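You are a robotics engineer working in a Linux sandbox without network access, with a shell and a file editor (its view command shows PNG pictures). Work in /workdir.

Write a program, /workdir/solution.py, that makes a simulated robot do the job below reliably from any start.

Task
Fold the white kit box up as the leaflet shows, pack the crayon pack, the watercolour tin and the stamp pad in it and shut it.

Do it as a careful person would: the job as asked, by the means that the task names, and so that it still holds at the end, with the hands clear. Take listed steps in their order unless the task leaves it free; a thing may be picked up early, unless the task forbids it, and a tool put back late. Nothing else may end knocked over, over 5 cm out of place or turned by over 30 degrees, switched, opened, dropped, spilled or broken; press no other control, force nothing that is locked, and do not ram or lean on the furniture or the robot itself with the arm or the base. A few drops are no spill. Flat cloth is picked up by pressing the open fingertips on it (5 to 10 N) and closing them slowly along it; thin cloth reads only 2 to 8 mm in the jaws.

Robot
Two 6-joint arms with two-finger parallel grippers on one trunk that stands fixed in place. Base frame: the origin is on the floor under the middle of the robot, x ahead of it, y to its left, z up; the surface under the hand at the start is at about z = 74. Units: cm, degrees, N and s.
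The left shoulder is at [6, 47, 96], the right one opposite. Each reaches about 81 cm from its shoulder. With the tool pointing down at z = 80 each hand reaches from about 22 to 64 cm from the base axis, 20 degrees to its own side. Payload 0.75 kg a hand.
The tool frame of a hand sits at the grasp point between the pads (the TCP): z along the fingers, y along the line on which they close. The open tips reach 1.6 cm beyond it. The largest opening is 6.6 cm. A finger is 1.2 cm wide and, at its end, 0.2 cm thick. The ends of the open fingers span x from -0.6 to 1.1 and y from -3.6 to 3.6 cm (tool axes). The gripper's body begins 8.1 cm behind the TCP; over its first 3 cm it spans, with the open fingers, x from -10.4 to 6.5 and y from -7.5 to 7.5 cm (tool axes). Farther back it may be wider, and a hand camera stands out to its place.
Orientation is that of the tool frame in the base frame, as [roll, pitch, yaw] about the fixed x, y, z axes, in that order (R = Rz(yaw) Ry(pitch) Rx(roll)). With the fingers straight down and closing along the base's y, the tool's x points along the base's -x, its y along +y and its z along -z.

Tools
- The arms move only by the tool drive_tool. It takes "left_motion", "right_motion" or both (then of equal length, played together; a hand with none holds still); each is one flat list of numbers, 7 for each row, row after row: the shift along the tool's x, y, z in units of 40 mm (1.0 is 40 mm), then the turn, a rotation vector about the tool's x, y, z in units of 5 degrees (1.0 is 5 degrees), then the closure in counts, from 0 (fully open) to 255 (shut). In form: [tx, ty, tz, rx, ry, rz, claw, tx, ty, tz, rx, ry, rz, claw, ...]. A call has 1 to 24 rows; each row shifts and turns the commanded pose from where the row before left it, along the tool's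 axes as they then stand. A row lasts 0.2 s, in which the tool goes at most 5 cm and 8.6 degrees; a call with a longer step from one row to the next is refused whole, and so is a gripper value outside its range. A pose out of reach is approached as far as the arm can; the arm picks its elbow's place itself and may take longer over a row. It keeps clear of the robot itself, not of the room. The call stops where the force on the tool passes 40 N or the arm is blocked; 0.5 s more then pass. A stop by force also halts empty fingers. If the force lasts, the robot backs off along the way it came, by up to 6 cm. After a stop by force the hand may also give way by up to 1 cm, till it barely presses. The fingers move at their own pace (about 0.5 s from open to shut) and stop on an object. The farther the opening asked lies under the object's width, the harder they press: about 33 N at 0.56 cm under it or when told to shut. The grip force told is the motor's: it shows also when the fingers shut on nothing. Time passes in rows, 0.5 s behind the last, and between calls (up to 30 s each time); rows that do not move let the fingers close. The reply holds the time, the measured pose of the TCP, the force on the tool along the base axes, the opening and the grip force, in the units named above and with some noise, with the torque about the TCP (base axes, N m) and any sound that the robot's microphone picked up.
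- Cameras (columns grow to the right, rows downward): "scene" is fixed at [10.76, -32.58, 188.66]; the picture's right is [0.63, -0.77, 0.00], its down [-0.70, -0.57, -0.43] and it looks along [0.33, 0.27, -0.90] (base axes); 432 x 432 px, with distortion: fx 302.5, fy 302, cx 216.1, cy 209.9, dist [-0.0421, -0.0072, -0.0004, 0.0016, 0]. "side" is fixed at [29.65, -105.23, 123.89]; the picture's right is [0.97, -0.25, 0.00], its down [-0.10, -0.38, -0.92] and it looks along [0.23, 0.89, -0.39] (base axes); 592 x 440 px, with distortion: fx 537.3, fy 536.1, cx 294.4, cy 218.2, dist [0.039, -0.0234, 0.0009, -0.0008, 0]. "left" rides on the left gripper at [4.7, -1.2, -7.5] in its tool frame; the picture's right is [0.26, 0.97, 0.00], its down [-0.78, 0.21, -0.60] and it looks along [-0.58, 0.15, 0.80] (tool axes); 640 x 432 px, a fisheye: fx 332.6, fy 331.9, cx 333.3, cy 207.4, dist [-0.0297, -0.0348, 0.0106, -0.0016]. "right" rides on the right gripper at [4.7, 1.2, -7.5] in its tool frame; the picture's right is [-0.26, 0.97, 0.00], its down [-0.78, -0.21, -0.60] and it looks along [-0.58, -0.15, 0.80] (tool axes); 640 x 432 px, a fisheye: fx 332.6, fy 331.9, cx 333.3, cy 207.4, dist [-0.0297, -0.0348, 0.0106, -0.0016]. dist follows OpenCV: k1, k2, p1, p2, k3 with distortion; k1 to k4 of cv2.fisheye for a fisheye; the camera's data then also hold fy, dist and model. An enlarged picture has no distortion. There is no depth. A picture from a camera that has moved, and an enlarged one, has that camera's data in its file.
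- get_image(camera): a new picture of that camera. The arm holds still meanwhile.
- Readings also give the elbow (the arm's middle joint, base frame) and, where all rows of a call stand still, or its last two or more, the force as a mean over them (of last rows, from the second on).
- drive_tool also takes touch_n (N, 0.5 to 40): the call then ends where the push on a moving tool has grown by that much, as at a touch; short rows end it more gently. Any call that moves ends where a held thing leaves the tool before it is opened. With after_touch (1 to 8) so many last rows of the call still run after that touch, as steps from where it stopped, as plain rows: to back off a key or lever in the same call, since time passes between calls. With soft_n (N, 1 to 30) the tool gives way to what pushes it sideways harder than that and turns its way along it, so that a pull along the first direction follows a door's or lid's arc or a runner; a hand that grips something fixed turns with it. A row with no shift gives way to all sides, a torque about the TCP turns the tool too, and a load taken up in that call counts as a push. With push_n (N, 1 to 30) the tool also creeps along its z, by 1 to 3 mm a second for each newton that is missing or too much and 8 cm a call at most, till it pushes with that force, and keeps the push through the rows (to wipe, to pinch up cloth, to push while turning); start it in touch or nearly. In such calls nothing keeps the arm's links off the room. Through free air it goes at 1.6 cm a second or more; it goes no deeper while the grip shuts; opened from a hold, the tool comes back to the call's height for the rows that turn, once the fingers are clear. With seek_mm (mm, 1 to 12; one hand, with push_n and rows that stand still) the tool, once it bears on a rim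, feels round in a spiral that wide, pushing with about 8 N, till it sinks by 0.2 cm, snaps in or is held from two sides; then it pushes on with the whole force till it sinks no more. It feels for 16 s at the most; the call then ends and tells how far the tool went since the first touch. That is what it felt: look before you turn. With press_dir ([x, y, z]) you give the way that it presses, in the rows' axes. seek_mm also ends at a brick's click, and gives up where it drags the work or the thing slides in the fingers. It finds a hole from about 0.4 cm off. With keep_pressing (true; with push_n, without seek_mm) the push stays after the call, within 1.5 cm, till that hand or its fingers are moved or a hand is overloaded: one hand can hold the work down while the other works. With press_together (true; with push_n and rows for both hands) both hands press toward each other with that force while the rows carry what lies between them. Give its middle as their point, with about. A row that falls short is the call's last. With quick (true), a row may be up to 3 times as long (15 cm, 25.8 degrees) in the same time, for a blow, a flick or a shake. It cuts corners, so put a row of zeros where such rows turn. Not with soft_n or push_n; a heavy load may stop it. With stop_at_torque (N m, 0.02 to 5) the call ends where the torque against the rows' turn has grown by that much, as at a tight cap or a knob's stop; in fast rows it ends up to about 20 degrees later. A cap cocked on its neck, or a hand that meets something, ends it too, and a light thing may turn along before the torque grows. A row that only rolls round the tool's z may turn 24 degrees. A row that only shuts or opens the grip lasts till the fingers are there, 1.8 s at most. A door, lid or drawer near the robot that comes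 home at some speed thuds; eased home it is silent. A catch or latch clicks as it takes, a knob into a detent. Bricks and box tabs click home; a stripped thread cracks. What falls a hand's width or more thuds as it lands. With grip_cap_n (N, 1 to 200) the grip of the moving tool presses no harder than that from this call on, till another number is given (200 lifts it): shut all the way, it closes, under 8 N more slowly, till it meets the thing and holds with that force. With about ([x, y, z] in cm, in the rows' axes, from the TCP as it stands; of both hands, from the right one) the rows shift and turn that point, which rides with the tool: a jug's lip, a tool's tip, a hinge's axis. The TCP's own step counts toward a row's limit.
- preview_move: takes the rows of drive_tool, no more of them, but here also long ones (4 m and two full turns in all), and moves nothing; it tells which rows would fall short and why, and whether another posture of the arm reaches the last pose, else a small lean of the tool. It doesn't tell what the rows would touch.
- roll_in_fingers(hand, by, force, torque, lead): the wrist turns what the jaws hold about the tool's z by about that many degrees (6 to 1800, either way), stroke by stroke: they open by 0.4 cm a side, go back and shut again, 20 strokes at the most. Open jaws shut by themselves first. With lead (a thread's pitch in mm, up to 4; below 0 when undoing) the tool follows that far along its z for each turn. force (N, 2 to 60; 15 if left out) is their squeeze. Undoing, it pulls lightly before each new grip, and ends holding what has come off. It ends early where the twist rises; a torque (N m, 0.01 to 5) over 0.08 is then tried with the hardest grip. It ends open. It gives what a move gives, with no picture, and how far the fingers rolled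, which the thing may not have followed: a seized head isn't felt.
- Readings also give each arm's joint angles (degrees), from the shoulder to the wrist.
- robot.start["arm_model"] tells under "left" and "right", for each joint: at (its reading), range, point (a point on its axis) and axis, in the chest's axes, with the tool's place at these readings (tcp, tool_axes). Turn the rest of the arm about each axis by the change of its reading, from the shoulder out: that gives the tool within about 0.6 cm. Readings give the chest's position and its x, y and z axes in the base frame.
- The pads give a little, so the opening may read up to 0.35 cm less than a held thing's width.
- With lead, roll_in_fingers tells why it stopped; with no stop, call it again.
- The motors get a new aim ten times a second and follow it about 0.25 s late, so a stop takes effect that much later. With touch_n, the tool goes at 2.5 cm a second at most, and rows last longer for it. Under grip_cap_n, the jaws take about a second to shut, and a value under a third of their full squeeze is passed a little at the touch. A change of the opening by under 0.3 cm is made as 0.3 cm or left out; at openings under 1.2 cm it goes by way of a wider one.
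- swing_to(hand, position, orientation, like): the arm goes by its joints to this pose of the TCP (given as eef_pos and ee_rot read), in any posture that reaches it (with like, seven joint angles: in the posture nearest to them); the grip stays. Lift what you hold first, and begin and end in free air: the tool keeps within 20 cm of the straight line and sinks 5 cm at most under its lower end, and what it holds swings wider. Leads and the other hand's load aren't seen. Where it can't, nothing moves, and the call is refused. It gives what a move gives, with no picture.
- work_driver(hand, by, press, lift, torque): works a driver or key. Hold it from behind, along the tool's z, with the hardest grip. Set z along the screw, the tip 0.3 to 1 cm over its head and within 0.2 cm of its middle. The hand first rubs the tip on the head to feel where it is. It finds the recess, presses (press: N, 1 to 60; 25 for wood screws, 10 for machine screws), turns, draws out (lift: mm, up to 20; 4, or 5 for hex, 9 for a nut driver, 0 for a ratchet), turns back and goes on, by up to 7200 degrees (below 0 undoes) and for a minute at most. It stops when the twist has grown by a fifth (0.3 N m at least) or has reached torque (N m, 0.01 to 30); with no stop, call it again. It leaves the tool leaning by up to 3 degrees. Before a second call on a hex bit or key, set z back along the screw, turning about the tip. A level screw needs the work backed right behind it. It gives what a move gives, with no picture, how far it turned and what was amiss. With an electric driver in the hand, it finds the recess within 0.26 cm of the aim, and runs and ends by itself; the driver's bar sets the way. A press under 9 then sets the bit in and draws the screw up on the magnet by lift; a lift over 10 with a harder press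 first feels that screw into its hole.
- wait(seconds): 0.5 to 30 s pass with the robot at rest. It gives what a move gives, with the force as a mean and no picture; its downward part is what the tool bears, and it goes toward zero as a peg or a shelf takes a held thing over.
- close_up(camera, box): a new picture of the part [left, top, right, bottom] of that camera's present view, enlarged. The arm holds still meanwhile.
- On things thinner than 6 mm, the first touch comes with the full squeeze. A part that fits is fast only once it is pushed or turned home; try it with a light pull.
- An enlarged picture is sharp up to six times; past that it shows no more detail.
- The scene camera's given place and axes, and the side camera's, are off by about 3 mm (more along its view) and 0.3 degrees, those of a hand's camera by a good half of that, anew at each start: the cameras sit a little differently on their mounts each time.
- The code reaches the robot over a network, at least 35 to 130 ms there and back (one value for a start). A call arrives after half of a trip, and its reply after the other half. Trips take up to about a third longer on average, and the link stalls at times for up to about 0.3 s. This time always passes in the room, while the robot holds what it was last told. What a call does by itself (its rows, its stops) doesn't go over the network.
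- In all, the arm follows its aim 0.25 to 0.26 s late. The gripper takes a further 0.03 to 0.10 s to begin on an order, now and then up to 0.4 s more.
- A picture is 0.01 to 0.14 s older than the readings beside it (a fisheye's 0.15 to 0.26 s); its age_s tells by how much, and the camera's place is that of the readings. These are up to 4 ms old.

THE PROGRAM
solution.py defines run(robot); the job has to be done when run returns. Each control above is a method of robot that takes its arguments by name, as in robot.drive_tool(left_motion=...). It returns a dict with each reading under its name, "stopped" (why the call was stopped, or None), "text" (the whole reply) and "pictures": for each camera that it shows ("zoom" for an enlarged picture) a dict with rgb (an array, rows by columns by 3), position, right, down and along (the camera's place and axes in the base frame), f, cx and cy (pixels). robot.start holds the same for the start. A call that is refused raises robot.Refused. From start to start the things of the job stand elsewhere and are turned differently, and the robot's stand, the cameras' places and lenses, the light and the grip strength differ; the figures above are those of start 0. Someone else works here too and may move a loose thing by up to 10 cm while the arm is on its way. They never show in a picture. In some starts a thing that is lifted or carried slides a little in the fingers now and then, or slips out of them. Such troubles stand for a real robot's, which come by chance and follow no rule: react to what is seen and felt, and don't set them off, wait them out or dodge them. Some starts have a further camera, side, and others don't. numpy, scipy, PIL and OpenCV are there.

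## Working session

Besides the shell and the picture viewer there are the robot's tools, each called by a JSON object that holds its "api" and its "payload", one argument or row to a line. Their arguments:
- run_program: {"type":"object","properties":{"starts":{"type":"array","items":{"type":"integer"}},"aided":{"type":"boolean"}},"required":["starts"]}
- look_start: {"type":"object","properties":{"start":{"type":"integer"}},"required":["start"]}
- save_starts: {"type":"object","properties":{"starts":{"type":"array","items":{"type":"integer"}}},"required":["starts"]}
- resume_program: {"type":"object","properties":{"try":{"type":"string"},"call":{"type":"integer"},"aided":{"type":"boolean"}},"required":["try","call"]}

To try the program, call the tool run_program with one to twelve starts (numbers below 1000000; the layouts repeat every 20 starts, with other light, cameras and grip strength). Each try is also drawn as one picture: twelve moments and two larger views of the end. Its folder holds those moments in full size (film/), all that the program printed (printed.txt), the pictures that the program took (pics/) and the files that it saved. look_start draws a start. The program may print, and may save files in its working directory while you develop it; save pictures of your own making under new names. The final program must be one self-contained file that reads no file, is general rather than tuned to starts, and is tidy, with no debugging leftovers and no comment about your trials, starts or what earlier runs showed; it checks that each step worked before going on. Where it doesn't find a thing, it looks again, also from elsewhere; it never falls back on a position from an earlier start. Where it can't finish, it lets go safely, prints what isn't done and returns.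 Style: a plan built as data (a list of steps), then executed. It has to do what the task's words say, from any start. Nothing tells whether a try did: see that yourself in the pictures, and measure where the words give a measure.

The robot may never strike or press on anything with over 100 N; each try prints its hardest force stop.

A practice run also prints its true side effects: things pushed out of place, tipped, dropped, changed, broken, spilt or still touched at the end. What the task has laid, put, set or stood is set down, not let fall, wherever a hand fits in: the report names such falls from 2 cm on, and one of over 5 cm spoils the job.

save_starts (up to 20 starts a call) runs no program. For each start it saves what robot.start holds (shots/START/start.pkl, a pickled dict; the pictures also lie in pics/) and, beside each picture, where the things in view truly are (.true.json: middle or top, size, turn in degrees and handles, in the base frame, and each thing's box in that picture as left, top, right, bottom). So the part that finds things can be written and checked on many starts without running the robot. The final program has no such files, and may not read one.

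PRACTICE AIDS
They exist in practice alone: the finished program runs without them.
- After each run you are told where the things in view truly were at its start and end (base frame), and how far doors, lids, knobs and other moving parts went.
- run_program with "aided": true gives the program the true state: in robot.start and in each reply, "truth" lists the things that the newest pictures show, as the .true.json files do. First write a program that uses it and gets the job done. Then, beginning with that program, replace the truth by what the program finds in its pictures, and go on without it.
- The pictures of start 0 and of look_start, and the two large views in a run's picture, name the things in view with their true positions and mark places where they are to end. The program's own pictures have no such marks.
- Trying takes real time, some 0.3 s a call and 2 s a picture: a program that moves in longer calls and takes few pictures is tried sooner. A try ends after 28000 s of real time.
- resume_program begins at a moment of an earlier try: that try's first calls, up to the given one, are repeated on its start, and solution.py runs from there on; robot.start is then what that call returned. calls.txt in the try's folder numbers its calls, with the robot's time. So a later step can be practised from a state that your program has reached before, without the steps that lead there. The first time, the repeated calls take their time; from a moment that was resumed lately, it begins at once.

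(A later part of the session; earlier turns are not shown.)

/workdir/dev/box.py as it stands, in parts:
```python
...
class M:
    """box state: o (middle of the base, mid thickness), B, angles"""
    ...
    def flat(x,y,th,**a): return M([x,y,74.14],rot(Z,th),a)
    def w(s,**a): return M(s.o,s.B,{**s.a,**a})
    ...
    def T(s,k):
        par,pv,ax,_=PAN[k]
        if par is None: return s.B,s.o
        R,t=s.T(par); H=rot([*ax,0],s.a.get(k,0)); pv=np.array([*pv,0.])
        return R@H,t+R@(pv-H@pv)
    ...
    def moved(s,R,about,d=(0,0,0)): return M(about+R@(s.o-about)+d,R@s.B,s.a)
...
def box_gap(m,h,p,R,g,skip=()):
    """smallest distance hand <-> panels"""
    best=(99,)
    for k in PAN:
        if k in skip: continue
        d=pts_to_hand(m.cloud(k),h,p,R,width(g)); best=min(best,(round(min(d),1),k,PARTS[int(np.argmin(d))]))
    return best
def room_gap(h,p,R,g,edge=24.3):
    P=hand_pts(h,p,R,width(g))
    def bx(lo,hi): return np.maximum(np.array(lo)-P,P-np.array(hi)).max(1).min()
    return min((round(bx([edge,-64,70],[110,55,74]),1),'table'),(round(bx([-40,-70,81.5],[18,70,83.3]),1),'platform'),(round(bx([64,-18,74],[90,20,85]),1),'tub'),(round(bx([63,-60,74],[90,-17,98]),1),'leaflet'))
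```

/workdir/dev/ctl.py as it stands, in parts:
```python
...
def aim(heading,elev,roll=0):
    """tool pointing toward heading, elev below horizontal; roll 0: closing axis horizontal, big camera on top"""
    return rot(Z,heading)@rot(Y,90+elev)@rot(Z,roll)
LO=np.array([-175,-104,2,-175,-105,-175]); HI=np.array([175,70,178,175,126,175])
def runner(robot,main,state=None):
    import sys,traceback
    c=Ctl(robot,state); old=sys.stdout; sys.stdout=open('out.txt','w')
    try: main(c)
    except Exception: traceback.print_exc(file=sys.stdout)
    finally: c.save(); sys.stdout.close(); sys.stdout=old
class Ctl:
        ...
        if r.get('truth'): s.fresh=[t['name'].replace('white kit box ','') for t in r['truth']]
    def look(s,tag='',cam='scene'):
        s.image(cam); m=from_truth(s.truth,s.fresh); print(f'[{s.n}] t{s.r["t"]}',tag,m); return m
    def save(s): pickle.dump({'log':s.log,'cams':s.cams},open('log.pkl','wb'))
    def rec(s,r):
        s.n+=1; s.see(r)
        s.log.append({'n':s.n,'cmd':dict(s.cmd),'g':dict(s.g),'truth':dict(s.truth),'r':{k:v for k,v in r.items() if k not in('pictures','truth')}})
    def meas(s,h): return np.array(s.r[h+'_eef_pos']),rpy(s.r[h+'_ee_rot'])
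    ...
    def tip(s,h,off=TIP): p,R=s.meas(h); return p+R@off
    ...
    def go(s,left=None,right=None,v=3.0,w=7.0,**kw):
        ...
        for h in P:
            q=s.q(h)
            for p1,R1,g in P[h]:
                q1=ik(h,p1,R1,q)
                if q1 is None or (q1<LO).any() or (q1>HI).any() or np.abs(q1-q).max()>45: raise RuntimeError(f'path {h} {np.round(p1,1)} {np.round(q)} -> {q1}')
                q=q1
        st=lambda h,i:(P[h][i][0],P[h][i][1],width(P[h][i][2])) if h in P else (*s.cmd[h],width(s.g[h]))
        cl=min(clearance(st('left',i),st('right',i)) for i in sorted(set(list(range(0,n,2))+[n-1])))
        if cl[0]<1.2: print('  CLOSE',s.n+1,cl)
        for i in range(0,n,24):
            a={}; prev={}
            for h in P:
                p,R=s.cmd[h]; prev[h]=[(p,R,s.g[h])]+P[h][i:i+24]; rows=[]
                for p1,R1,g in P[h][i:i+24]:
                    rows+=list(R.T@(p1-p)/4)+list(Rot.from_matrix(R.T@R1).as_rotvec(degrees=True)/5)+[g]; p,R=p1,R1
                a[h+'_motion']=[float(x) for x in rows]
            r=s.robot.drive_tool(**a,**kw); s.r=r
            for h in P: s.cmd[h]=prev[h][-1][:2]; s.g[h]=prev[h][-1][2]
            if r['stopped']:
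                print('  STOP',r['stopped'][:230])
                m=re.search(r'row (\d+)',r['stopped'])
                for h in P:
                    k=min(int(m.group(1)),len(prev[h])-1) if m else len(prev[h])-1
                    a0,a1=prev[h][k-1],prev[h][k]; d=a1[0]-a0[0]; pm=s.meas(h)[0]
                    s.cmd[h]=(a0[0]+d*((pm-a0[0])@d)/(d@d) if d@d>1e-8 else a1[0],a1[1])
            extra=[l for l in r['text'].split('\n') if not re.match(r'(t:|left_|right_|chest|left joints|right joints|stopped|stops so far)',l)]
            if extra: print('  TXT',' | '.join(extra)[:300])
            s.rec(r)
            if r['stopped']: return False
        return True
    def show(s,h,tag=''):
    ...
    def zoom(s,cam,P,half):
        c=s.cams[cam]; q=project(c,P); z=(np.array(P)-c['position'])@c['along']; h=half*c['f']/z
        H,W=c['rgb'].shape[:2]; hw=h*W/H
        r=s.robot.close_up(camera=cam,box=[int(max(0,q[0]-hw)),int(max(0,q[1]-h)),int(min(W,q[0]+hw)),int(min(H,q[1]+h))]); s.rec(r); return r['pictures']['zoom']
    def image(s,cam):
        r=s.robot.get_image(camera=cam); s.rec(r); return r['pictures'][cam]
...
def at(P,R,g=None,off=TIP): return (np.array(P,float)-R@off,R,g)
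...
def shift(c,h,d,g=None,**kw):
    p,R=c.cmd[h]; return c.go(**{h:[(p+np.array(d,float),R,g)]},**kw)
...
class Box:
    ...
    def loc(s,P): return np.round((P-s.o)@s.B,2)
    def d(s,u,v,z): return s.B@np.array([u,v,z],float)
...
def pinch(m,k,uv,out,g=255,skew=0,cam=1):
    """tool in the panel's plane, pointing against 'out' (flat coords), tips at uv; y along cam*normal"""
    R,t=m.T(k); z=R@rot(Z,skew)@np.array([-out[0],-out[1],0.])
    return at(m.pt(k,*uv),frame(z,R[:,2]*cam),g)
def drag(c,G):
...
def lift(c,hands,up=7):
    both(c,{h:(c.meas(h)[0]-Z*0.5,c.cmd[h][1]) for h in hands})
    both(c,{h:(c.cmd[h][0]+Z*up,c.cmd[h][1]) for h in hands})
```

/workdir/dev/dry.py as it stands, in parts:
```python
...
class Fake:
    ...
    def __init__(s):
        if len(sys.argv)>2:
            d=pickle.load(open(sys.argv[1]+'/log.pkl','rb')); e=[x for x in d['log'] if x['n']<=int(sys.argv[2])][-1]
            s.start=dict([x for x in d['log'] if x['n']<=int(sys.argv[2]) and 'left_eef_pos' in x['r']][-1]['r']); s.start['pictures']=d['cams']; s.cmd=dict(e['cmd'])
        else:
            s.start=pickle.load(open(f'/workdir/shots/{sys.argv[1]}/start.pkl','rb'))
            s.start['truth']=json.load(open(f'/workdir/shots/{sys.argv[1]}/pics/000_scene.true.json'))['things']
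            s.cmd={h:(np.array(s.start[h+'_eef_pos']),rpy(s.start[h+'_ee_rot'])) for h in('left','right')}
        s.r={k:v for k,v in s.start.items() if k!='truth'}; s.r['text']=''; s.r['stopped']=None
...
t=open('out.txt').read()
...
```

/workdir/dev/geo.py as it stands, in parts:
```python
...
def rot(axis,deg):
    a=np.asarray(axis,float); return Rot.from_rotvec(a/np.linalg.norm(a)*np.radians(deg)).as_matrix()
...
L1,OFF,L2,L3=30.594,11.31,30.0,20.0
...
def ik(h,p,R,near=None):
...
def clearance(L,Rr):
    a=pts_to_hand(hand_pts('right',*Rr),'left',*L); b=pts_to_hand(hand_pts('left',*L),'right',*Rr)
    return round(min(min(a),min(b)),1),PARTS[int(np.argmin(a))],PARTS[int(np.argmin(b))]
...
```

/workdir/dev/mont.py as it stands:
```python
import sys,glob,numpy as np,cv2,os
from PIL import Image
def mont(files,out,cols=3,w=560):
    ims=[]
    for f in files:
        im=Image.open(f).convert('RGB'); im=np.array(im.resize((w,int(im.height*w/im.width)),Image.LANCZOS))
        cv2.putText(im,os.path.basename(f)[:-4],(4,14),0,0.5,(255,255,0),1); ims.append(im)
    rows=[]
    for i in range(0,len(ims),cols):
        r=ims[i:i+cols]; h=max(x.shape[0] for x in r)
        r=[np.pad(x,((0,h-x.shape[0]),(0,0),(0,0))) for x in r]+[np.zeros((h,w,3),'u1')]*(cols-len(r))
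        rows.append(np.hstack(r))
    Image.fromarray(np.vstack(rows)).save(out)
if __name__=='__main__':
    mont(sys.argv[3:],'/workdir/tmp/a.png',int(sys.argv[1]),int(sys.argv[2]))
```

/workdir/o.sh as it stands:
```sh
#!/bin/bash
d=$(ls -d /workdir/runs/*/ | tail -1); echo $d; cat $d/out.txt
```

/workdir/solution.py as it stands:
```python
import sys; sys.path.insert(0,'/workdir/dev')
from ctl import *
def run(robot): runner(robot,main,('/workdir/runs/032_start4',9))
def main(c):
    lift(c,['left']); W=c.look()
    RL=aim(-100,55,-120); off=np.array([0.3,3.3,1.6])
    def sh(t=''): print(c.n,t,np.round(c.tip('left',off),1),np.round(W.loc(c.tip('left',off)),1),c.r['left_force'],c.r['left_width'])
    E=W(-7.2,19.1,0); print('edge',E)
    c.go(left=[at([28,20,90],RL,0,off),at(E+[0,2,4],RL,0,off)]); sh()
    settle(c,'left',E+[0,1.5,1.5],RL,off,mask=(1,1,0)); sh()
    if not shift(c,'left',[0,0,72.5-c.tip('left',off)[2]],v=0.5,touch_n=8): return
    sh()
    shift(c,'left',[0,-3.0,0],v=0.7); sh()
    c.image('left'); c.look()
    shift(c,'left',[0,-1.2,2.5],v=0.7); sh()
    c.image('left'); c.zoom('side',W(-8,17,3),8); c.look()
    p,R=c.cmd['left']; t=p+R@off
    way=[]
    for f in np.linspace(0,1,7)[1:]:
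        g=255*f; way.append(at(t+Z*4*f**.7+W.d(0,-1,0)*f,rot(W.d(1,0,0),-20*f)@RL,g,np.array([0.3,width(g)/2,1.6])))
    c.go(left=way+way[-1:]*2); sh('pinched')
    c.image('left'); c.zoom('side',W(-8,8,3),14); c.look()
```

View /workdir/tmp/a.png

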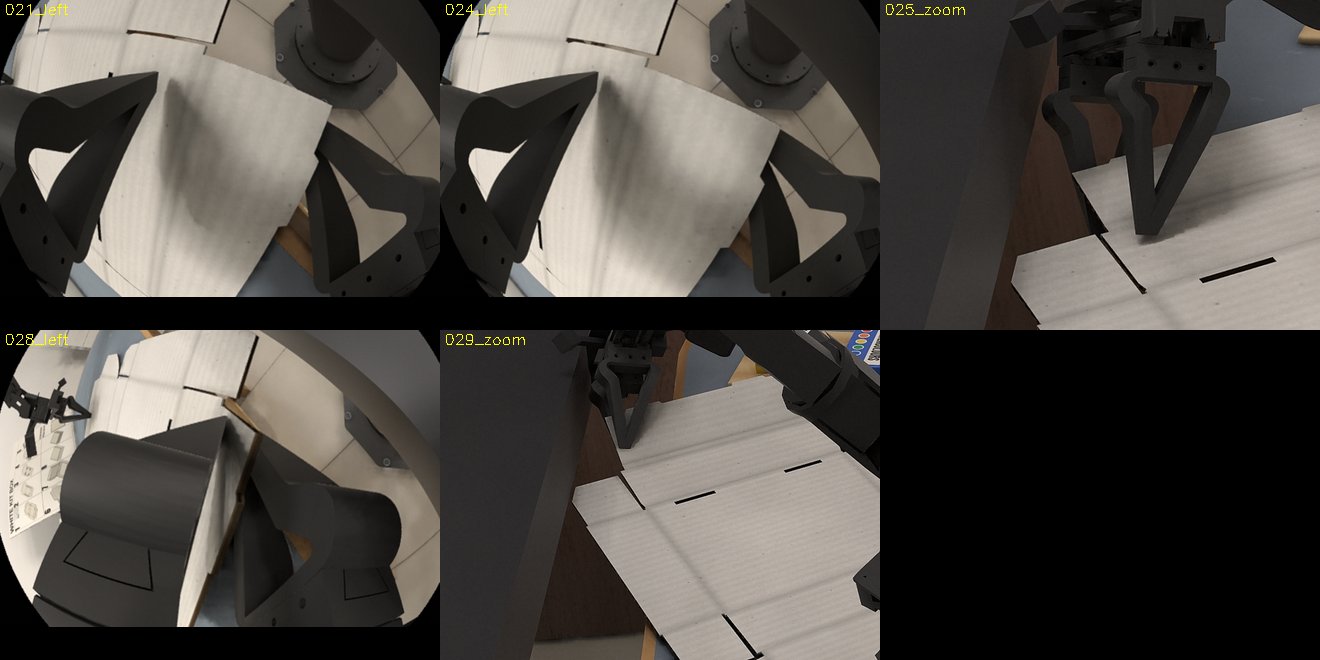

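```bash
cd /workdir
python3 - <<'E'
s=open('/workdir/dev/dry.py').read()
s=s.replace("s.start['pictures']=d['cams']; s.cmd=dict(e['cmd'])","s.start['pictures']=d['cams']; s.cmd=dict(e['cmd']); s.start['truth']=[t for t in e['truth'].values() if t['name'].replace('white kit box ','') in e.get('fresh',e['truth'])]")
open('/workdir/dev/dry.py','w').write(s)
s=open('/workdir/dev/ctl.py').read()
s=s.replace("'truth':dict(s.truth),","'truth':dict(s.truth),'fresh':getattr(s,'fresh',[]),")
s+='''
def margins(h,way,q=None):
    """worst margins along a list of (p,R,g): joint limit, elbow bend, wrist bend, room"""
    out=[999,999,999,(99,)]; qs=[]
    for p,R,g in way:
        q=ik(h,p,R,q)
        if q is None: return None
        qs.append(q); out=[min(out[0],np.minimum(q-LO,HI-q).min()),min(out[1],q[2]-OFF),min(out[2],abs(q[4])),min(out[3],room_gap(h,p,R,g))]
    return [round(float(x)) for x in out[:3]]+[out[3],np.round(qs[0]).astype(int),np.round(qs[-1]).astype(int)]
'''
open('/workdir/dev/ctl.py','w').write(s)
E
cat > tmp/t1.py <<'E'
import sys; sys.path.insert(0,'/workdir/dev')
from ctl import *
for th,cx,cy in((10,38,-1),(20,37,-2),(30,35,-3)):
  G=M.flat(cx,cy,th,N=90)
  for psi in(45,60):
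    H=G.moved(rot(G.d(0,1,0),-psi),G(-9.4,0),[3,7,6])
    Rp=pinch(H,'N',(-11,0),(-1,0),255,0,1)
    print(th,psi,'R',margins('right',[pinch(G,'N',(-11,0),(-1,0)),Rp]))
    for skew in(-25,-40,-55):
      for cam in(1,-1):
        way=[pinch(H,'F',(18,3+7*np.tan(np.radians(-skew))),(1,0),0,-skew,cam),pinch(H,'F',(11,2),(1,0),255,-skew,cam)]
        for f in np.linspace(0,1,6)[1:]:
            m=G.moved(rot(G.d(0,1,0),-psi*(1-f)),G(-9.4,0),np.array([3,7,0])*(1-f)).w(F=85*f); way.append(pinch(m,'F',(11,2),(1,0),255,-skew,cam))
        for a in(95,110,120,130): way.append(pinch(G.w(F=a),'F',(11,2),(1,0),255,-skew,cam))
        r=margins('left',way)
        if r: print('    ',skew,cam,r,box_gap(G.w(F=130),'left',*way[-1],skip=['F']),clearance((*way[1][:2],6.6),(*Rp[:2],0))[0])
E
python3 tmp/t1.py
```

```text
10 45 R [27, 70, 52, (np.float64(0.1), 'platform'), array([ 63,  43,  81,   0,  56, 143]), array([ 79,  43,  83, 123, -52,  15])]
     -40 1 [3, 43, 9, (np.float64(-0.0), 'table'), array([ 16,  42,  55,  55,  99, 134]), array([ 50,  45, 101,  18, -21, 115])] (-0.1, 'front', 'body') 10.8
     -40 -1 [20, 41, 9, (np.float64(1.0), 'table'), array([ 16,  43,  52,  56,  99, -45]), array([ 51,  45, 100,  20, -20, -66])] (0.1, 'Ff', 'cam') 10.3
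     -55 1 [12, 69, 30, (np.float64(-1.9), 'table'), array([  9,  31,  80,  65,  88, 119]), array([ 44,  49, 103, 163,  37, -37])] (-1.1, 'inner', 'd405') 11.6
     -55 -1 [3, 67, 29, (np.float64(-0.4), 'table'), array([  9,  31,  78,  65,  88, -60]), array([ 45,  48, 103, 163,  36, 143])] (-0.1, 'front', 'body') 10.8
10 60 R [23, 70, 56, (np.float64(-0.9), 'platform'), array([ 63,  43,  81,   0,  56, 143]), array([ 83,  47,  86, 103, -58,  34])]
     -25 1 [17, 39, 15, (np.float64(1.1), 'table'), array([ 27,  34,  50,  38, 101, 139]), array([ 55,  46,  93,  89, -21,  49])] (0.5, 'Ff', 'f+') 12.0
     -25 -1 [17, 36, 16, (np.float64(1.1), 'table'), array([ 27,  35,  47,  39, 102, -39]), array([ 56,  46,  91, -88,  21,  47])] (0.9, 'base', 'f-') 12.0
     -40 1 [3, 65, 9, (np.float64(-0.0), 'table'), array([ 21,  21,  76,  49,  85, 126]), array([ 50,  45, 101,  18, -21, 115])] (-0.1, 'front', 'body') 10.8
     -40 -1 [20, 63, 9, (np.float64(1.0), 'table'), array([ 21,  22,  74,  49,  86, -53]), array([ 51,  45, 100,  20, -20, -66])] (0.1, 'Ff', 'cam') 10.3
     -55 1 [12, 76, 30, (np.float64(-1.9), 'table'), array([ 12,  13,  96,  62,  78, 110]), array([ 44,  49, 103, 163,  37, -37])] (-1.1, 'inner', 'd405') 11.6
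     -55 -1 [3, 75, 29, (np.float64(-0.4), 'table'), array([ 13,  13,  95,  62,  78, -69]), array([ 45,  48, 103, 163,  36, 143])] (-0.1, 'front', 'body') 10.8
20 45 R [31, 78, 40, (np.float64(0.1), 'platform'), array([ 62,  39,  89,   0,  52, 132]), array([ 77,  35,  98, 113, -40,  18])]
     -25 1 [23, 39, 21, (np.float64(1.1), 'table'), array([ 21,  42,  50,  49, 101, 145]), array([ 60,  46,  92,  99, -30,  49])] (0.5, 'Ff', 'f+') 12.0
     -25 -1 [22, 36, 22, (np.float64(1.1), 'table'), array([ 21,  43,  47,  49, 102, -34]), array([ 60,  47,  90, -79,  31,  47])] (0.9, 'base', 'f-') 12.0
     -40 1 [25, 67, 5, (np.float64(-0.0), 'table'), array([ 16,  28,  78,  57,  85, 131]), array([ 56,  45, 102,  47, -26,  98])] (-0.1, 'front', 'body') 10.8
     -40 -1 [25, 65, 4, (np.float64(1.0), 'table'), array([ 16,  29,  77,  57,  85, -48]), array([ 56,  45, 101,  49, -26, -84])] (0.1, 'Ff', 'cam') 10.3
     -55 1 [-1, 85, 28, (np.float64(-1.9), 'table'), array([  9,  18, 100,  70,  76, 115]), array([  51,   48,  107, -173,   39,  -49])] (-1.1, 'inner', 'd405') 11.6
     -55 -1 [21, 83, 27, (np.float64(-0.4), 'table'), array([  9,  19,  99,  70,  77, -64]), array([ 51,  47, 107,   8, -38, -50])] (-0.1, 'front', 'body') 10.8
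20 60 R [31, 78, 49, (np.float64(-0.9), 'platform'), array([ 62,  39,  89,   0,  52, 132]), array([ 81,  39, 103,  88, -49,  45])]
     -25 1 [23, 56, 21, (np.float64(1.1), 'table'), array([ 28,  24,  67,  38,  89, 144]), array([ 60,  46,  92,  99, -30,  49])] (0.5, 'Ff', 'f+') 12.0
     -25 -1 [22, 54, 22, (np.float64(1.1), 'table'), array([ 29,  25,  65,  38,  89, -35]), array([ 60,  47,  90, -79,  31,  47])] (0.9, 'base', 'f-') 12.0
     -40 1 [25, 78, 5, (np.float64(-0.0), 'table'), array([ 23,  11,  91,  50,  73, 131]), array([ 56,  45, 102,  47, -26,  98])] (-0.1, 'front', 'body') 10.8
     -40 -1 [25, 77, 4, (np.float64(1.0), 'table'), array([ 23,  12,  89,  50,  73, -48]), array([ 56,  45, 101,  49, -26, -84])] (0.1, 'Ff', 'cam') 10.3
     -55 1 [-1, 87, 28, (np.float64(-1.9), 'table'), array([ 16,   1, 111,  66,  65, 112]), array([  51,   48,  107, -173,   39,  -49])] (-1.1, 'inner', 'd405') 11.6
     -55 -1 [21, 86, 27, (np.float64(-0.4), 'table'), array([ 16,   2, 110,  66,  65, -66]), array([ 51,  47, 107,   8, -38, -50])] (-0.1, 'front', 'body') 10.8
30 45 R [35, 86, 31, (np.float64(-0.3), 'platform'), array([ 62,  35,  97,   0,  48, 122]), array([ 75,  29, 111,  99, -31,  25])]
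     -25 1 [4, 65, 24, (np.float64(1.1), 'table'), array([ 21,  27,  76,  50,  85, 144]), array([ 65,  47,  90, 108, -41,  52])] (0.5, 'Ff', 'f+') 12.0
     -25 -1 [23, 63, 25, (np.float64(1.1), 'table'), array([ 22,  28,  74,  50,  86, -35]), array([ 65,  47,  88, -70,  41,  51])] (0.9, 'base', 'f-') 12.0
     -40 1 [25, 85, 3, (np.float64(-0.0), 'table'), array([ 17,  15,  99,  62,  71, 130]), array([ 63,  45, 102,  69, -34,  89])] (-0.1, 'front', 'body') 10.8
     -40 -1 [25, 83, 3, (np.float64(1.0), 'table'), array([ 18,  16,  97,  61,  72, -49]), array([ 63,  45, 101,  71, -34, -93])] (0.1, 'Ff', 'cam') 10.3
     -55 1 [11, 97, 27, (np.float64(-1.9), 'table'), array([ 12,   5, 120,  78,  64, 112]), array([ 59,  47, 110,  31, -43, 121])] (-1.1, 'inner', 'd405') 11.6
     -55 -1 [-1, 96, 26, (np.float64(-0.4), 'table'), array([ 12,   6, 118,  77,  64, -67]), array([ 59,  46, 109,  32, -42, -60])] (-0.1, 'front', 'body') 10.8
30 60 R [35, 86, 44, (np.float64(-0.9), 'platform'), array([ 62,  35,  97,   0,  48, 122]), array([ 80,  34, 116,  70, -44,  57])]
     -25 1 [4, 71, 24, (np.float64(1.1), 'table'), array([ 32,  13,  82,  38,  76, 152]), array([ 65,  47,  90, 108, -41,  52])] (0.5, 'Ff', 'f+') 12.0
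     -25 -1 [23, 69, 25, (np.float64(1.1), 'table'), array([ 32,  15,  80,  38,  77, -28]), array([ 65,  47,  88, -70,  41,  51])] (0.9, 'base', 'f-') 12.0
     -40 1 [25, 89, 3, (np.float64(-0.0), 'table'), array([ 28,   1, 104,  50,  60, 139]), array([ 63,  45, 102,  69, -34,  89])] (-0.1, 'front', 'body') 10.8
     -40 -1 [25, 88, 3, (np.float64(1.0), 'table'), array([ 28,   2, 102,  50,  60, -41]), array([ 63,  45, 101,  71, -34, -93])] (0.1, 'Ff', 'cam') 10.3
     -55 1 [11, 97, 27, (np.float64(-1.9), 'table'), array([ 23, -10, 124,  70,  50, 118]), array([ 59,  47, 110,  31, -43, 121])] (-1.1, 'inner', 'd405') 11.6
     -55 -1 [-1, 96, 26, (np.float64(-0.4), 'table'), array([ 23, -10, 123,  70,  50, -61]), array([ 59,  46, 109,  32, -42, -60])] (-0.1, 'front', 'body') 10.8
```

```bash
cd /workdir && cat >> dev/ctl.py <<'E'
def carry(c,h,m0,ms,**kw):
    """move the hand so that a rigidly held box goes from state m0 through the states ms (held panel k)"""
    k=kw.pop('k','base'); R0,t0=m0.T(k); p,R=c.cmd[h]; pl,Rl=(p-t0)@R0,R0.T@R
    return c.go(**{h:[(m.T(k)[1]+m.T(k)[0]@pl,m.T(k)[0]@Rl) for m in ms]},**kw)
def reach(c,h,T,n=2,tol=0.25):
    c.go(**{h:[T]})
    for i in range(n):
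        e=T[0]-c.meas(h)[0]
        if np.abs(e).max()<tol: break
        shift(c,h,e)
def grip(c,h,g,**kw): p,R=c.cmd[h]; c.go(**{h:[(p,R,g)]*3},**kw); print(f'[{c.n}] grip',h,g,c.r[h+'_width'],c.r[h+'_force'])
def where(c,h,m,k):
    R,t=m.T(k); p,Rm=c.meas(h); print(f'   {h} tip on {k}',np.round(m.loc(c.tip(h),k),1),'z',np.round(R.T@Rm[:,2],2),'y',np.round(R.T@Rm[:,1],2),'F',c.r[h+'_force'],'err',np.round(p-c.cmd[h][0],1))
def back(c,h,d,g=None,**kw): p,R=c.cmd[h]; c.go(**{h:[(p-R[:,2]*d,R,g)]},**kw)
E
cat > solution.py <<'E'
import sys; sys.path.insert(0,'/workdir/dev')
from ctl import *
def run(robot): runner(robot,main,('/workdir/runs/033_start4',27))
def main(c):
    lift(c,['right'])
    c.go(right=[at([24,-22,96],aim(20,40,90),0)])
    W=M.flat(36.1,-4.2,25); G=M.flat(39,-4,15)
    carry(c,'left',W,[G.moved(rot(G.d(0,1,0),a),G(14.7,0)) for a in(10,28)],v=1.5,w=4)
    m=c.look('carried'); where(c,'left',m,'inner')
    reach(c,'right',pinch(m,'N',(-17.5,0),(-1,0),0)); where(c,'right',m,'N'); c.image('right')
    reach(c,'right',pinch(m,'N',(-11,0),(-1,0),0)); where(c,'right',m,'N'); c.image('right')
    grip(c,'right',255); m=c.look(); c.zoom('side',m(-8,0,0),18)
    grip(c,'left',100); back(c,'left',7); m=c.look('released'); where(c,'right',m,'N')
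    c.go(left=[at([34,28,98],aim(-60,60,-90),0)])
    G=M.flat(38,-4,15)
    carry(c,'right',m,[G.moved(rot(G.d(0,1,0),a),G(9.4,0),[0,0,0.5]).w(N=n) for a,n in((20,20),(10,40),(0,60))],k='N',v=1.5,w=4)
    m=c.look('60'); where(c,'right',m,'N'); c.zoom('side',m(-8,0,0),18)
    for a in(90,):
        carry(c,'right',m,[m.w(N=x) for x in np.linspace(m.a['N'],a,4)[1:]],k='N',v=1.5,w=4)
        m=c.look(str(a)); where(c,'right',m,'N'); c.zoom('side',m(-8,0,0),18)
E
python3 dev/dry.py runs/033_start4 27
```

```text
  File "/workdir/solution.py", line 6, in main
    if q1 is None or (q1<LO).any() or (q1>HI).any() or np.abs(q1-q).max()>45: raise RuntimeError(f'path {h} {np.round(p1,1)} {np.round(q)} -> {q1}')
RuntimeError: path right [ 25.2 -23.4  95.8] [ 68. -24. 148. -62.  34. 171.] -> [ 71.74705074 -23.70083788 147.43340461 -62.65301744  37.6162942  176.73253015]
```

```bash
cd /workdir && sed -i 's/aim(20,40,90)/aim(20,40,-90)/; s/(-1,0),0))/(-1,0),0,0,-1))/' solution.py && python3 dev/dry.py runs/033_start4 27
```

```text
  File "/workdir/solution.py", line 10, in main
    if q1 is None or (q1<LO).any() or (q1>HI).any() or np.abs(q1-q).max()>45: raise RuntimeError(f'path {h} {np.round(p1,1)} {np.round(q)} -> {q1}')
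RuntimeError: path right [ 19.3 -11.6  69.7] [ 100.   68.  118. -105.   91.  101.] -> [ 100.09017796   71.71491704  114.31524382 -105.29359318   90.97182368  101.6260238 ]
```

```bash
cd /workdir && python3 - <<'E'
s=open('/workdir/dev/ctl.py').read()
s=s.replace("""    def look(s,tag='',cam='scene'):
""","""    def look(s,tag='',exp=None,cam='scene'):
        if exp is not None and type(s.robot).__name__=='Fake': return exp
""")
s=s.replace("    return c.go(**{h:[(m.T(k)[1]+m.T(k)[0]@pl,m.T(k)[0]@Rl) for m in ms]},**kw)","    c.go(**{h:[(m.T(k)[1]+m.T(k)[0]@pl,m.T(k)[0]@Rl) for m in ms]},**kw); return ms[-1]")
open('/workdir/dev/ctl.py','w').write(s)
s=open('/workdir/solution.py').read()
s=s.replace("    carry(","    m=carry(").replace("c.look('carried')","c.look('carried',m)").replace("c.look();","c.look('',m);").replace("'released')","'released',m)").replace("'60')","'60',m)").replace("str(a))","str(a),m)")
open('/workdir/solution.py','w').write(s)
E
python3 dev/dry.py runs/033_start4 27
```

```text
dry ok
```

{"api": "resume_program", "payload": {
  "try": "runs/033_start4",
  "call": 27,
  "aided": true
}}

```text
start 4: the program ran to its end; ended at 53 s after 23 calls; force stops 0; side effects: none; picture: runs/034_start4/film.png
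truly, at the start (base frame, cm): white kit box middle [39.1, -1.5, 74.1], turned -159.0 degrees; crayon pack middle [36.7, 34.2, 75.4], turned -100.0 degrees; white kit box inside top [39.1, -1.6, 74.3], turned -159.0 degrees; watercolour tin middle [45.7, 32.1, 75.4], turned -105.0 degrees; stamp pad middle [54.6, 29.9, 75.5], turned -99.0 degrees; white kit box right front ear middle [24.0, 4.3, 74.1], turned to -0.0 degrees (shut 90.0, open 0.0); white kit box right side middle [27.8, -5.8, 74.1], turned to 0.0 degrees (shut 90.0, open 0.0); white kit box front wall middle [35.2, 8.6, 74.1], turned to -0.0 degrees (shut 90.0, open 0.0); white kit box wall top middle [34.2, 11.4, 74.1], turned to -0.0 degrees (shut 90.0, open 0.0); white kit box inner wall middle [33.1, 14.2, 74.1], turned to -0.0 degrees (shut 90.0, open 0.0); white kit box right back ear middle [31.6, -15.8, 74.1], turned to 0.0 degrees (shut 90.0, open 0.0); white kit box back wall middle [42.9, -11.6, 74.1], turned to -0.0 degrees (shut 90.0, open 0.0); white kit box left front ear middle [46.5, 12.9, 74.1], turned to -0.0 degrees (shut 90.0, open 0.0); white kit box left side middle [50.3, 2.8, 74.1], turned to 0.0 degrees (shut 90.0, open 0.0); goods board middle [45.7, 32.1, 74.3], turned -103.0 degrees; white kit box left back ear middle [54.2, -7.2, 74.1], turned to 0.0 degrees (shut 90.0, open 0.0)
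truly, at the end (base frame, cm): white kit box middle [44.6, -0.8, 74.2], turned -173.0 degrees; crayon pack middle [36.7, 34.2, 75.4], turned -100.0 degrees; white kit box inside top [44.6, -1.0, 74.3], turned -173.0 degrees; watercolour tin middle [45.7, 32.1, 75.4], turned -105.0 degrees; stamp pad middle [54.6, 29.9, 75.5], turned -99.0 degrees; white kit box right back ear middle [33.9, -12.9, 74.2], turned to 0.8 degrees (shut 90.0, open 0.0); white kit box right side middle [32.6, -2.3, 74.2], turned to 1.2 degrees (shut 90.0, open 0.0); white kit box right front ear middle [31.3, 8.4, 74.3], turned to 1.2 degrees (shut 90.0, open 0.0); white kit box right lid wing middle [36.2, -23.4, 74.2], turned to 0.1 degrees (shut 90.0, open 0.0); white kit box back wall middle [45.9, -11.6, 74.2], turned to 0.1 degrees (shut 90.0, open 0.0); goods board middle [45.7, 32.1, 74.3], turned -103.0 degrees; white kit box inner wall middle [42.6, 15.8, 74.2], turned to 0.7 degrees (shut 90.0, open 0.0); white kit box lid middle [47.1, -21.8, 74.2], turned to -0.0 degrees (shut 90.0, open 0.0); white kit box front wall middle [43.3, 9.9, 74.2], turned to -0.5 degrees (shut 90.0, open 0.0); white kit box wall top middle [42.9, 12.9, 74.2], turned to 0.5 degrees (shut 90.0, open 0.0); white kit box lid flap middle [48.3, -31.6, 74.2], turned to 0.9 degrees (shut 90.0, open 0.0)
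truly, parts that move: white kit box right front ear turns from 90 (shut) to 0 (open) degrees: -0 at the start, -0 to 1.2 on the way, 1.2 at the end; white kit box right side turns from 90 (shut) to 0 (open) degrees: 0 at the start, 0 to 1.2 on the way, 1.2 at the end; white kit box front wall turns from 90 (shut) to 0 (open) degrees: -0 at the start, -0.5 to 7.7 on the way, -0.5 at the end; white kit box wall top turns from 90 (shut) to 0 (open) degrees: -0 at the start, -0.1 to 10 on the way, 0.5 at the end; white kit box inner wall turns from 90 (shut) to 0 (open) degrees: -0 at the start, -0 to 11 on the way, 0.7 at the end; white kit box right back ear turns from 90 (shut) to 0 (open) degrees: 0 at the start, 0 to 2.3 on the way, 0.8 at the end; white kit box back wall turns from 90 (shut) to 0 (open) degrees: -0 at the start, -0 to 4.8 on the way, 0.1 at the end; white kit box left front ear turns from 90 (shut) to 0 (open) degrees: -0 at the start, -0 to -0 on the way, -0 at the end
```

```bash
cd /workdir && cat > v.sh <<'E'
#!/bin/bash
# out.txt + montage of the newest run's non-scene pictures
cd /workdir; ./o.sh | cut -c1-220; rm -f tmp/a.png; d=$(ls -d runs/*/ | tail -1); python3 dev/mont.py ${1:-3} ${2:-440} $(ls $d/pics/*.png | grep -v -e /000_ -e scene | sed -n "${3:-1,\$}p")
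E
chmod +x v.sh; ./v.sh
```

```text
/workdir/runs/034_start4/
[32] t34.4 carried o [41.6 -2.4 81.6] th 16.1 up [-19.  12.] front=8 top=8 inner=8 Nb=1 back=5 lid=2
   left tip on inner [-8.5 15.8  0.1] z [-0.43 -0.9  -0.04] y [-0.11  0.09 -0.99] F [-5.2, 2.0, 1.0] err [-0.1  0.2 -0.2]
  TXT right hand out of reach, approached as far as the arm can: row 1 (row 1: the arm would meet the robot's body; short by 0.4 cm and 0.0 degrees)
  TXT right hand out of reach, approached as far as the arm can: row 1 (row 1: the arm would meet the robot's body; short by 0.4 cm and 0.0 degrees)
   right tip on N [-17.5   0.1   0.4] z [ 1.    0.01 -0.  ] y [-0.  0. -1.] F [0.4, -5.2, 2.7] err [ 0.3 -0.1  1.4]
  TXT right hand out of reach, approached as far as the arm can: row 1 (row 1: the arm would meet the robot's body; short by 2.1 cm and 0.0 degrees)
  TXT right hand out of reach, approached as far as the arm can: row 1 (row 1: the arm would meet the robot's body; short by 2.3 cm and 0.0 degrees)
  TXT right hand out of reach, approached as far as the arm can: row 1 (row 1: the arm would meet the robot's body; short by 2.1 cm and 0.0 degrees)
   right tip on N [-17.5   0.2   0.4] z [1.   0.01 0.  ] y [ 0.    0.01 -1.  ] F [-0.3, -3.3, 2.7] err [-17.5  -4.8   7.5]
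[41] grip right 255 0.0 [1.6, -5.2, 2.9]
[42] t42.7  o [41.7 -2.4 81.7] th 15.9 up [-18.  12.] front=8 top=8 inner=8 Nb=1 back=5 lid=2
[44] grip left 100 4.0 [-6.4, 2.7, 1.2]
[46] t45.7 released o [44.6 -0.8 74.2] th 6.9 up [0. 0.] Nf=1 N=1
   right tip on N [-19.7  -3.8  13.3] z [ 0.94  0.16 -0.29] y [-0.32  0.17 -0.93] F [0.4, -3.4, 1.6] err [-17.5  -4.8   7.4]
  TXT right hand out of reach, approached as far as the arm can: row 18 (row 18: the arm would meet the robot's body; short by 0.8 cm and 2.0 degrees)
[49] t52.5 60 o [44.6 -0.8 74.2] th 6.9 up [0. 0.] Nf=1 N=1
   right tip on N [-24.8  -6.1   4.8] z [ 0.24  0.19 -0.95] y [-0.97  0.03 -0.24] F [-1.8, -6.8, 3.1] err [-17.4  -4.7   8.3]
Traceback (most recent call last):
  File "/workdir/dev/ctl.py", line 15, in runner
    try: main(c)
         ~~~~^^^
  File "solution.py", line 19, in main
    m=carry(c,'right',m,[m.w(N=x) for x in np.linspace(m.a['N'],a,4)[1:]],k='N',v=1.5,w=4)
  File "/workdir/dev/ctl.py", line 199, in carry
    c.go(**{h:[(m.T(k)[1]+m.T(k)[0]@pl,m.T(k)[0]@Rl) for m in ms]},**kw); return ms[-1]
    ~~~~^^^^^^^^^^^^^^^^^^^^^^^^^^^^^^^^^^^^^^^^^^^^^^^^^^^^^^^^^^^^^^^^
  File "/workdir/dev/ctl.py", line 72, in go
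    if q1 is None or (q1<LO).any() or (q1>HI).any() or np.abs(q1-q).max()>45: raise RuntimeError(f'path {h} {np.round(p1,1)} {np.round(q)} -> {q1}')
                                                                              ^^^^^^^^^^^^^^^^^^^^^^^^^^^^^^^^^^^^^^^^^^^^^^^^^^^^^^^^^^^^^^^^^^^^^^
RuntimeError: path right [35.9 -5.4 71.5] [ 44.  69.  47.  28.  86. -56.] -> [ 43.1524655   72.18471316  41.98975721  29.82121578  91.19062614 -54.95380853]
```

View /workdir/tmp/a.png

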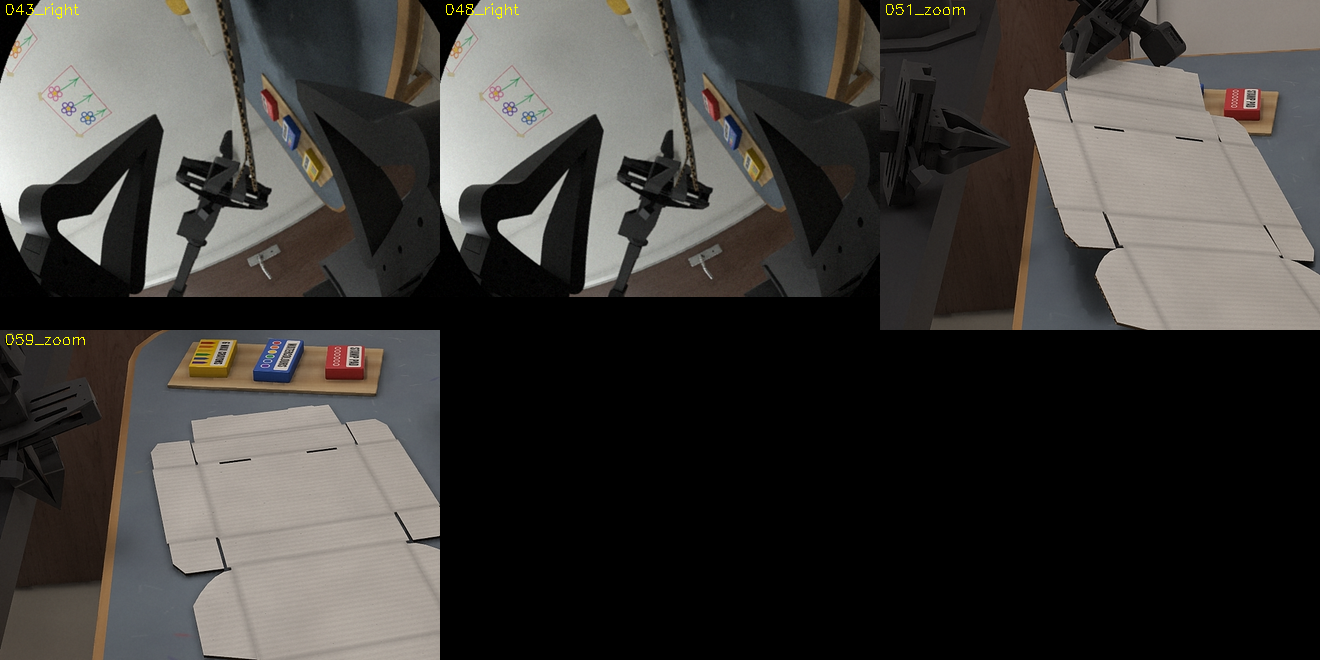

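```bash
cd /workdir && python3 - <<'E'
s=open('/workdir/dev/ctl.py').read()
s=s.replace("""            s.rec(r)
            if r['stopped']: return False""","""            s.rec(r)
            if 'out of reach' in r['text']: raise RuntimeError('reach')
            if r['stopped']: return False""")
s=s.replace("""        if cl[0]<1.2: print('  CLOSE',s.n+1,cl)
""","""        if cl[0]<1.2: print('  CLOSE',s.n+1,cl)
        for h in P:
            rg=min(room_gap(h,*x) for x in P[h][::2]+P[h][-1:])
            if rg[0]<0.5 and rg[1]!='table' or rg[0]<-2: print('  CLOSE room',s.n+1,h,rg)
""")
open('/workdir/dev/ctl.py','w').write(s)
s=open('/workdir/solution.py').read()
s=s.replace("for a in(10,28)","for a in(10,28,42)").replace("G=M.flat(39,-4,15)","G=M.flat(37,-5,15)")
open('/workdir/solution.py','w').write(s)
E
python3 dev/dry.py runs/033_start4 27
```

```text
  CLOSE room 41 right (np.float64(-0.9), 'platform')
  CLOSE room 43 right (np.float64(-0.8), 'platform')
```

{"api": "resume_program", "payload": {
  "try": "runs/033_start4",
  "call": 27,
  "aided": true
}}

```text
start 4: the program ran to its end; ended at 50 s after 19 calls; force stops 0; side effects: kit box right side is still touched; picture: runs/035_start4/film.png
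truly, at the start (base frame, cm): white kit box middle [39.1, -1.5, 74.1], turned -159.0 degrees; crayon pack middle [36.7, 34.2, 75.4], turned -100.0 degrees; white kit box inside top [39.1, -1.6, 74.3], turned -159.0 degrees; watercolour tin middle [45.7, 32.1, 75.4], turned -105.0 degrees; stamp pad middle [54.6, 29.9, 75.5], turned -99.0 degrees; white kit box right front ear middle [24.0, 4.3, 74.1], turned to -0.0 degrees (shut 90.0, open 0.0); white kit box right side middle [27.8, -5.8, 74.1], turned to 0.0 degrees (shut 90.0, open 0.0); white kit box front wall middle [35.2, 8.6, 74.1], turned to -0.0 degrees (shut 90.0, open 0.0); white kit box wall top middle [34.2, 11.4, 74.1], turned to -0.0 degrees (shut 90.0, open 0.0); white kit box inner wall middle [33.1, 14.2, 74.1], turned to -0.0 degrees (shut 90.0, open 0.0); white kit box right back ear middle [31.6, -15.8, 74.1], turned to 0.0 degrees (shut 90.0, open 0.0); white kit box back wall middle [42.9, -11.6, 74.1], turned to -0.0 degrees (shut 90.0, open 0.0); white kit box left front ear middle [46.5, 12.9, 74.1], turned to -0.0 degrees (shut 90.0, open 0.0); white kit box left side middle [50.3, 2.8, 74.1], turned to 0.0 degrees (shut 90.0, open 0.0); goods board middle [45.7, 32.1, 74.3], turned -103.0 degrees; white kit box left back ear middle [54.2, -7.2, 74.1], turned to 0.0 degrees (shut 90.0, open 0.0)
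truly, at the end (base frame, cm): white kit box middle [39.5, -3.6, 79.3], turned -165.0 degrees; crayon pack middle [36.7, 34.2, 75.4], turned -100.0 degrees; white kit box inside top [39.6, -3.7, 79.4], turned -165.0 degrees; watercolour tin middle [45.7, 32.1, 75.4], turned -105.0 degrees; stamp pad middle [54.6, 29.9, 75.5], turned -99.0 degrees; white kit box right side middle [29.0, -6.4, 84.3], turned to 14.4 degrees (shut 90.0, open 0.0); white kit box right front ear middle [26.2, 4.0, 84.3], turned to 0.0 degrees (shut 90.0, open 0.0); white kit box right back ear middle [31.8, -16.8, 84.3], turned to 1.2 degrees (shut 90.0, open 0.0); white kit box front wall middle [36.7, 6.9, 79.3], turned to 0.2 degrees (shut 90.0, open 0.0); white kit box wall top middle [35.9, 9.8, 79.4], turned to 1.0 degrees (shut 90.0, open 0.0); white kit box back wall middle [42.3, -14.0, 79.2], turned to -0.8 degrees (shut 90.0, open 0.0); white kit box inner wall middle [35.2, 12.6, 79.5], turned to 1.1 degrees (shut 90.0, open 0.0); white kit box right lid wing middle [35.2, -27.0, 83.1], turned to 0.0 degrees (shut 90.0, open 0.0); white kit box left side middle [50.4, -0.6, 75.0], turned to 2.7 degrees (shut 90.0, open 0.0); white kit box lid middle [45.0, -24.0, 79.1], turned to 0.1 degrees (shut 90.0, open 0.0); white kit box left front ear middle [47.6, 9.8, 75.0], turned to 0.0 degrees (shut 90.0, open 0.0)
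truly, parts that move: white kit box right front ear turns from 90 (shut) to 0 (open) degrees: -0 at the start, -0 to -0 on the way, 0 at the end; white kit box right side turns from 90 (shut) to 0 (open) degrees: 0 at the start, -1.8 to 14.4 on the way, 14.4 at the end; white kit box front wall turns from 90 (shut) to 0 (open) degrees: -0 at the start, -0 to 12.1 on the way, 0.2 at the end; white kit box wall top turns from 90 (shut) to 0 (open) degrees: -0 at the start, -0 to 10 on the way, 1 at the end; white kit box inner wall turns from 90 (shut) to 0 (open) degrees: -0 at the start, -0 to 11 on the way, 1.1 at the end; white kit box right back ear turns from 90 (shut) to 0 (open) degrees: 0 at the start, 0 to 2.3 on the way, 1.2 at the end; white kit box back wall turns from 90 (shut) to 0 (open) degrees: -0 at the start, -0.8 to 4.9 on the way, -0.8 at the end; white kit box left front ear turns from 90 (shut) to 0 (open) degrees: -0 at the start, -0 to -0 on the way, 0 at the end
```

```bash
cd /workdir && ./v.sh
```

```text
/workdir/runs/035_start4/
[32] t35.0 carried o [42.6 -2.3 84.3] th 18.9 up [-30.  12.] front=8 top=8 inner=8 Nb=1 back=5 lid=4
   left tip on inner [-8.5 15.9  0. ] z [-0.48 -0.88 -0.04] y [-0.11  0.1  -0.99] F [-6.9, 2.7, 2.2] err [-0.2  0.2 -0.1]
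   right tip on N [-17.5  -0.    0.1] z [1.   0.01 0.01] y [ 0.01  0.   -1.  ] F [-2.2, -7.0, 1.8] err [-0.2 -0.2  0.6]
   right tip on N [-10.8   0.1  -0. ] z [1.   0.01 0.01] y [ 0.01  0.   -1.  ] F [-2.4, -5.7, 2.7] err [-0.1 -0.2  0.7]
[39] grip right 255 0.19 [-1.9, -5.6, 2.3]
[40] t42.2  o [42.7 -2.3 84.5] th 18.8 up [-30.  10.] N=-2 front=12 top=7 inner=6 Nb=1 back=2 lid=2
[42] grip left 100 4.0 [0.5, 0.6, 2.3]
[44] t45.2 released o [42.8 -2.3 84.6] th 18.6 up [-30.   9.] N=-2 top=1 inner=1 Nb=1 lid=1
   right tip on N [-10.8   0.2  -0.2] z [ 1.    0.01 -0.03] y [-0.03  0.08 -1.  ] F [-1.4, -3.4, 1.7] err [-0.  -0.   0.7]
  CLOSE room 46 right (np.float64(-0.9), 'platform')
  TXT right hand out of reach, approached as far as the arm can: row 7 (row 7: the arm would meet the robot's body; short by 1.2 cm and 2.0 degrees)
Traceback (most recent call last):
  File "/workdir/dev/ctl.py", line 15, in runner
    try: main(c)
         ~~~~^^^
  File "solution.py", line 16, in main
    m=carry(c,'right',m,[G.moved(rot(G.d(0,1,0),a),G(9.4,0),[0,0,0.5]).w(N=n) for a,n in((20,20),(10,40),(0,60))],k='N',v=1.5,w=4)
  File "/workdir/dev/ctl.py", line 203, in carry
    c.go(**{h:[(m.T(k)[1]+m.T(k)[0]@pl,m.T(k)[0]@Rl) for m in ms]},**kw); return ms[-1]
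    ~~~~^^^^^^^^^^^^^^^^^^^^^^^^^^^^^^^^^^^^^^^^^^^^^^^^^^^^^^^^^^^^^^^^
  File "/workdir/dev/ctl.py", line 99, in go
    if 'out of reach' in r['text']: raise RuntimeError('reach')
                                    ^^^^^^^^^^^^^^^^^^^^^^^^^^^
RuntimeError: reach
```

View /workdir/tmp/a.png

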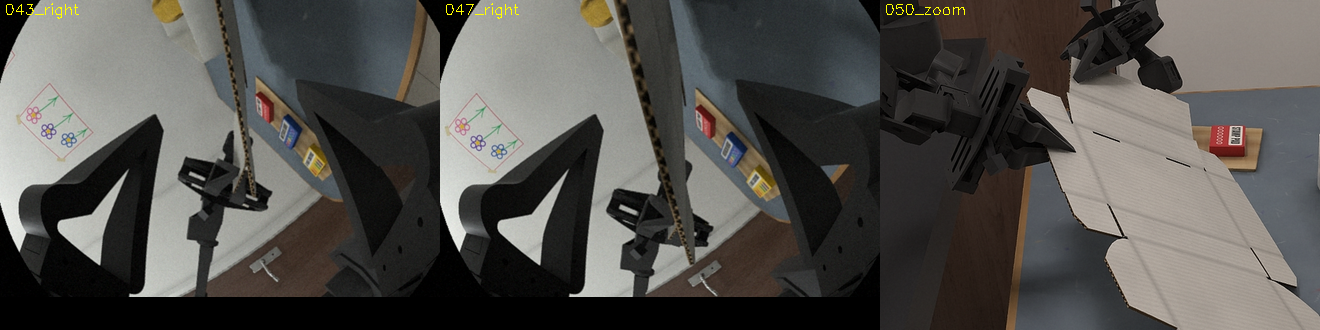

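```bash
cd /workdir && cat > solution.py <<'E'
import sys; sys.path.insert(0,'/workdir/dev')
from ctl import *
def run(robot): runner(robot,main,('/workdir/runs/035_start4',45))
def main(c):
    m=c.look('',M([42.8,-2.3,84.6],rot(Z,18.6)@rot(Y,30)@rot(X,9)))
    G=M.flat(39,-5,15)
    m=carry(c,'right',m,[G.moved(rot(G.d(0,1,0),a),G(9.4,0),[0,0,z]).w(N=n) for a,n,z in((20,32,2),(10,55,1),(0,75,0.3))],k='N',v=1.5,w=4)
    m=c.look('75',m); where(c,'right',m,'N')
    for a in(90,110,125,138):
        G=M.flat(39-(a-90)/20,-5,15); G.o[2]+=0.2
        m=carry(c,'right',m,[G.w(N=x) for x in np.linspace(m.a['N'],a,4)[1:]],k='N',v=1.5,w=4)
        m=c.look(str(a),m); where(c,'right',m,'N'); c.zoom('side',m(-6,0,3),11)
        m=carry(c,'right',m,[m.w(N=a-15)],k='N',v=1.5,w=4)
        grip(c,'right',0); m=c.look('open',m.w(N=a-30)); back(c,'right',5); m=c.look('rest',m)
        reach(c,'right',pinch(m,'N',(-16,0),(-1,0),0,0,-1),n=1)
        reach(c,'right',pinch(m,'N',(-11,0),(-1,0),0,0,-1),n=1); grip(c,'right',255); m=c.look('held',m)
E
python3 dev/dry.py runs/035_start4 45
```

```text
  CLOSE room 46 right (np.float64(0.3), 'platform')
  CLOSE room 52 right (np.float64(-0.2), 'platform')
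  CLOSE room 53 right (np.float64(-0.8), 'platform')
  CLOSE room 54 right (np.float64(-0.8), 'platform')
  CLOSE room 55 right (np.float64(-0.8), 'platform')
  File "/workdir/solution.py", line 11, in main
    if q1 is None or (q1<LO).any() or (q1>HI).any() or np.abs(q1-q).max()>45: raise RuntimeError(f'path {h} {np.round(p1,1)} {np.round(q)} -> {q1}')
RuntimeError: path right [29.7 -6.5 76.5] [ 50.  67.  46.  24. 105. -57.] -> [ 49.3181043   70.7055854   39.54905363  26.50259098 110.13150092 -55.71279292]
```

```bash
cd /workdir && sed -i 's/G=M.flat(39,-5,15)/G=M.flat(42,-12,10)/; s/M.flat(39-(a-90)\/20,-5,15)/M.flat(42-(a-90)\/12,-14,10)/' solution.py && python3 dev/dry.py runs/035_start4 45
```

```text
dry ok
```

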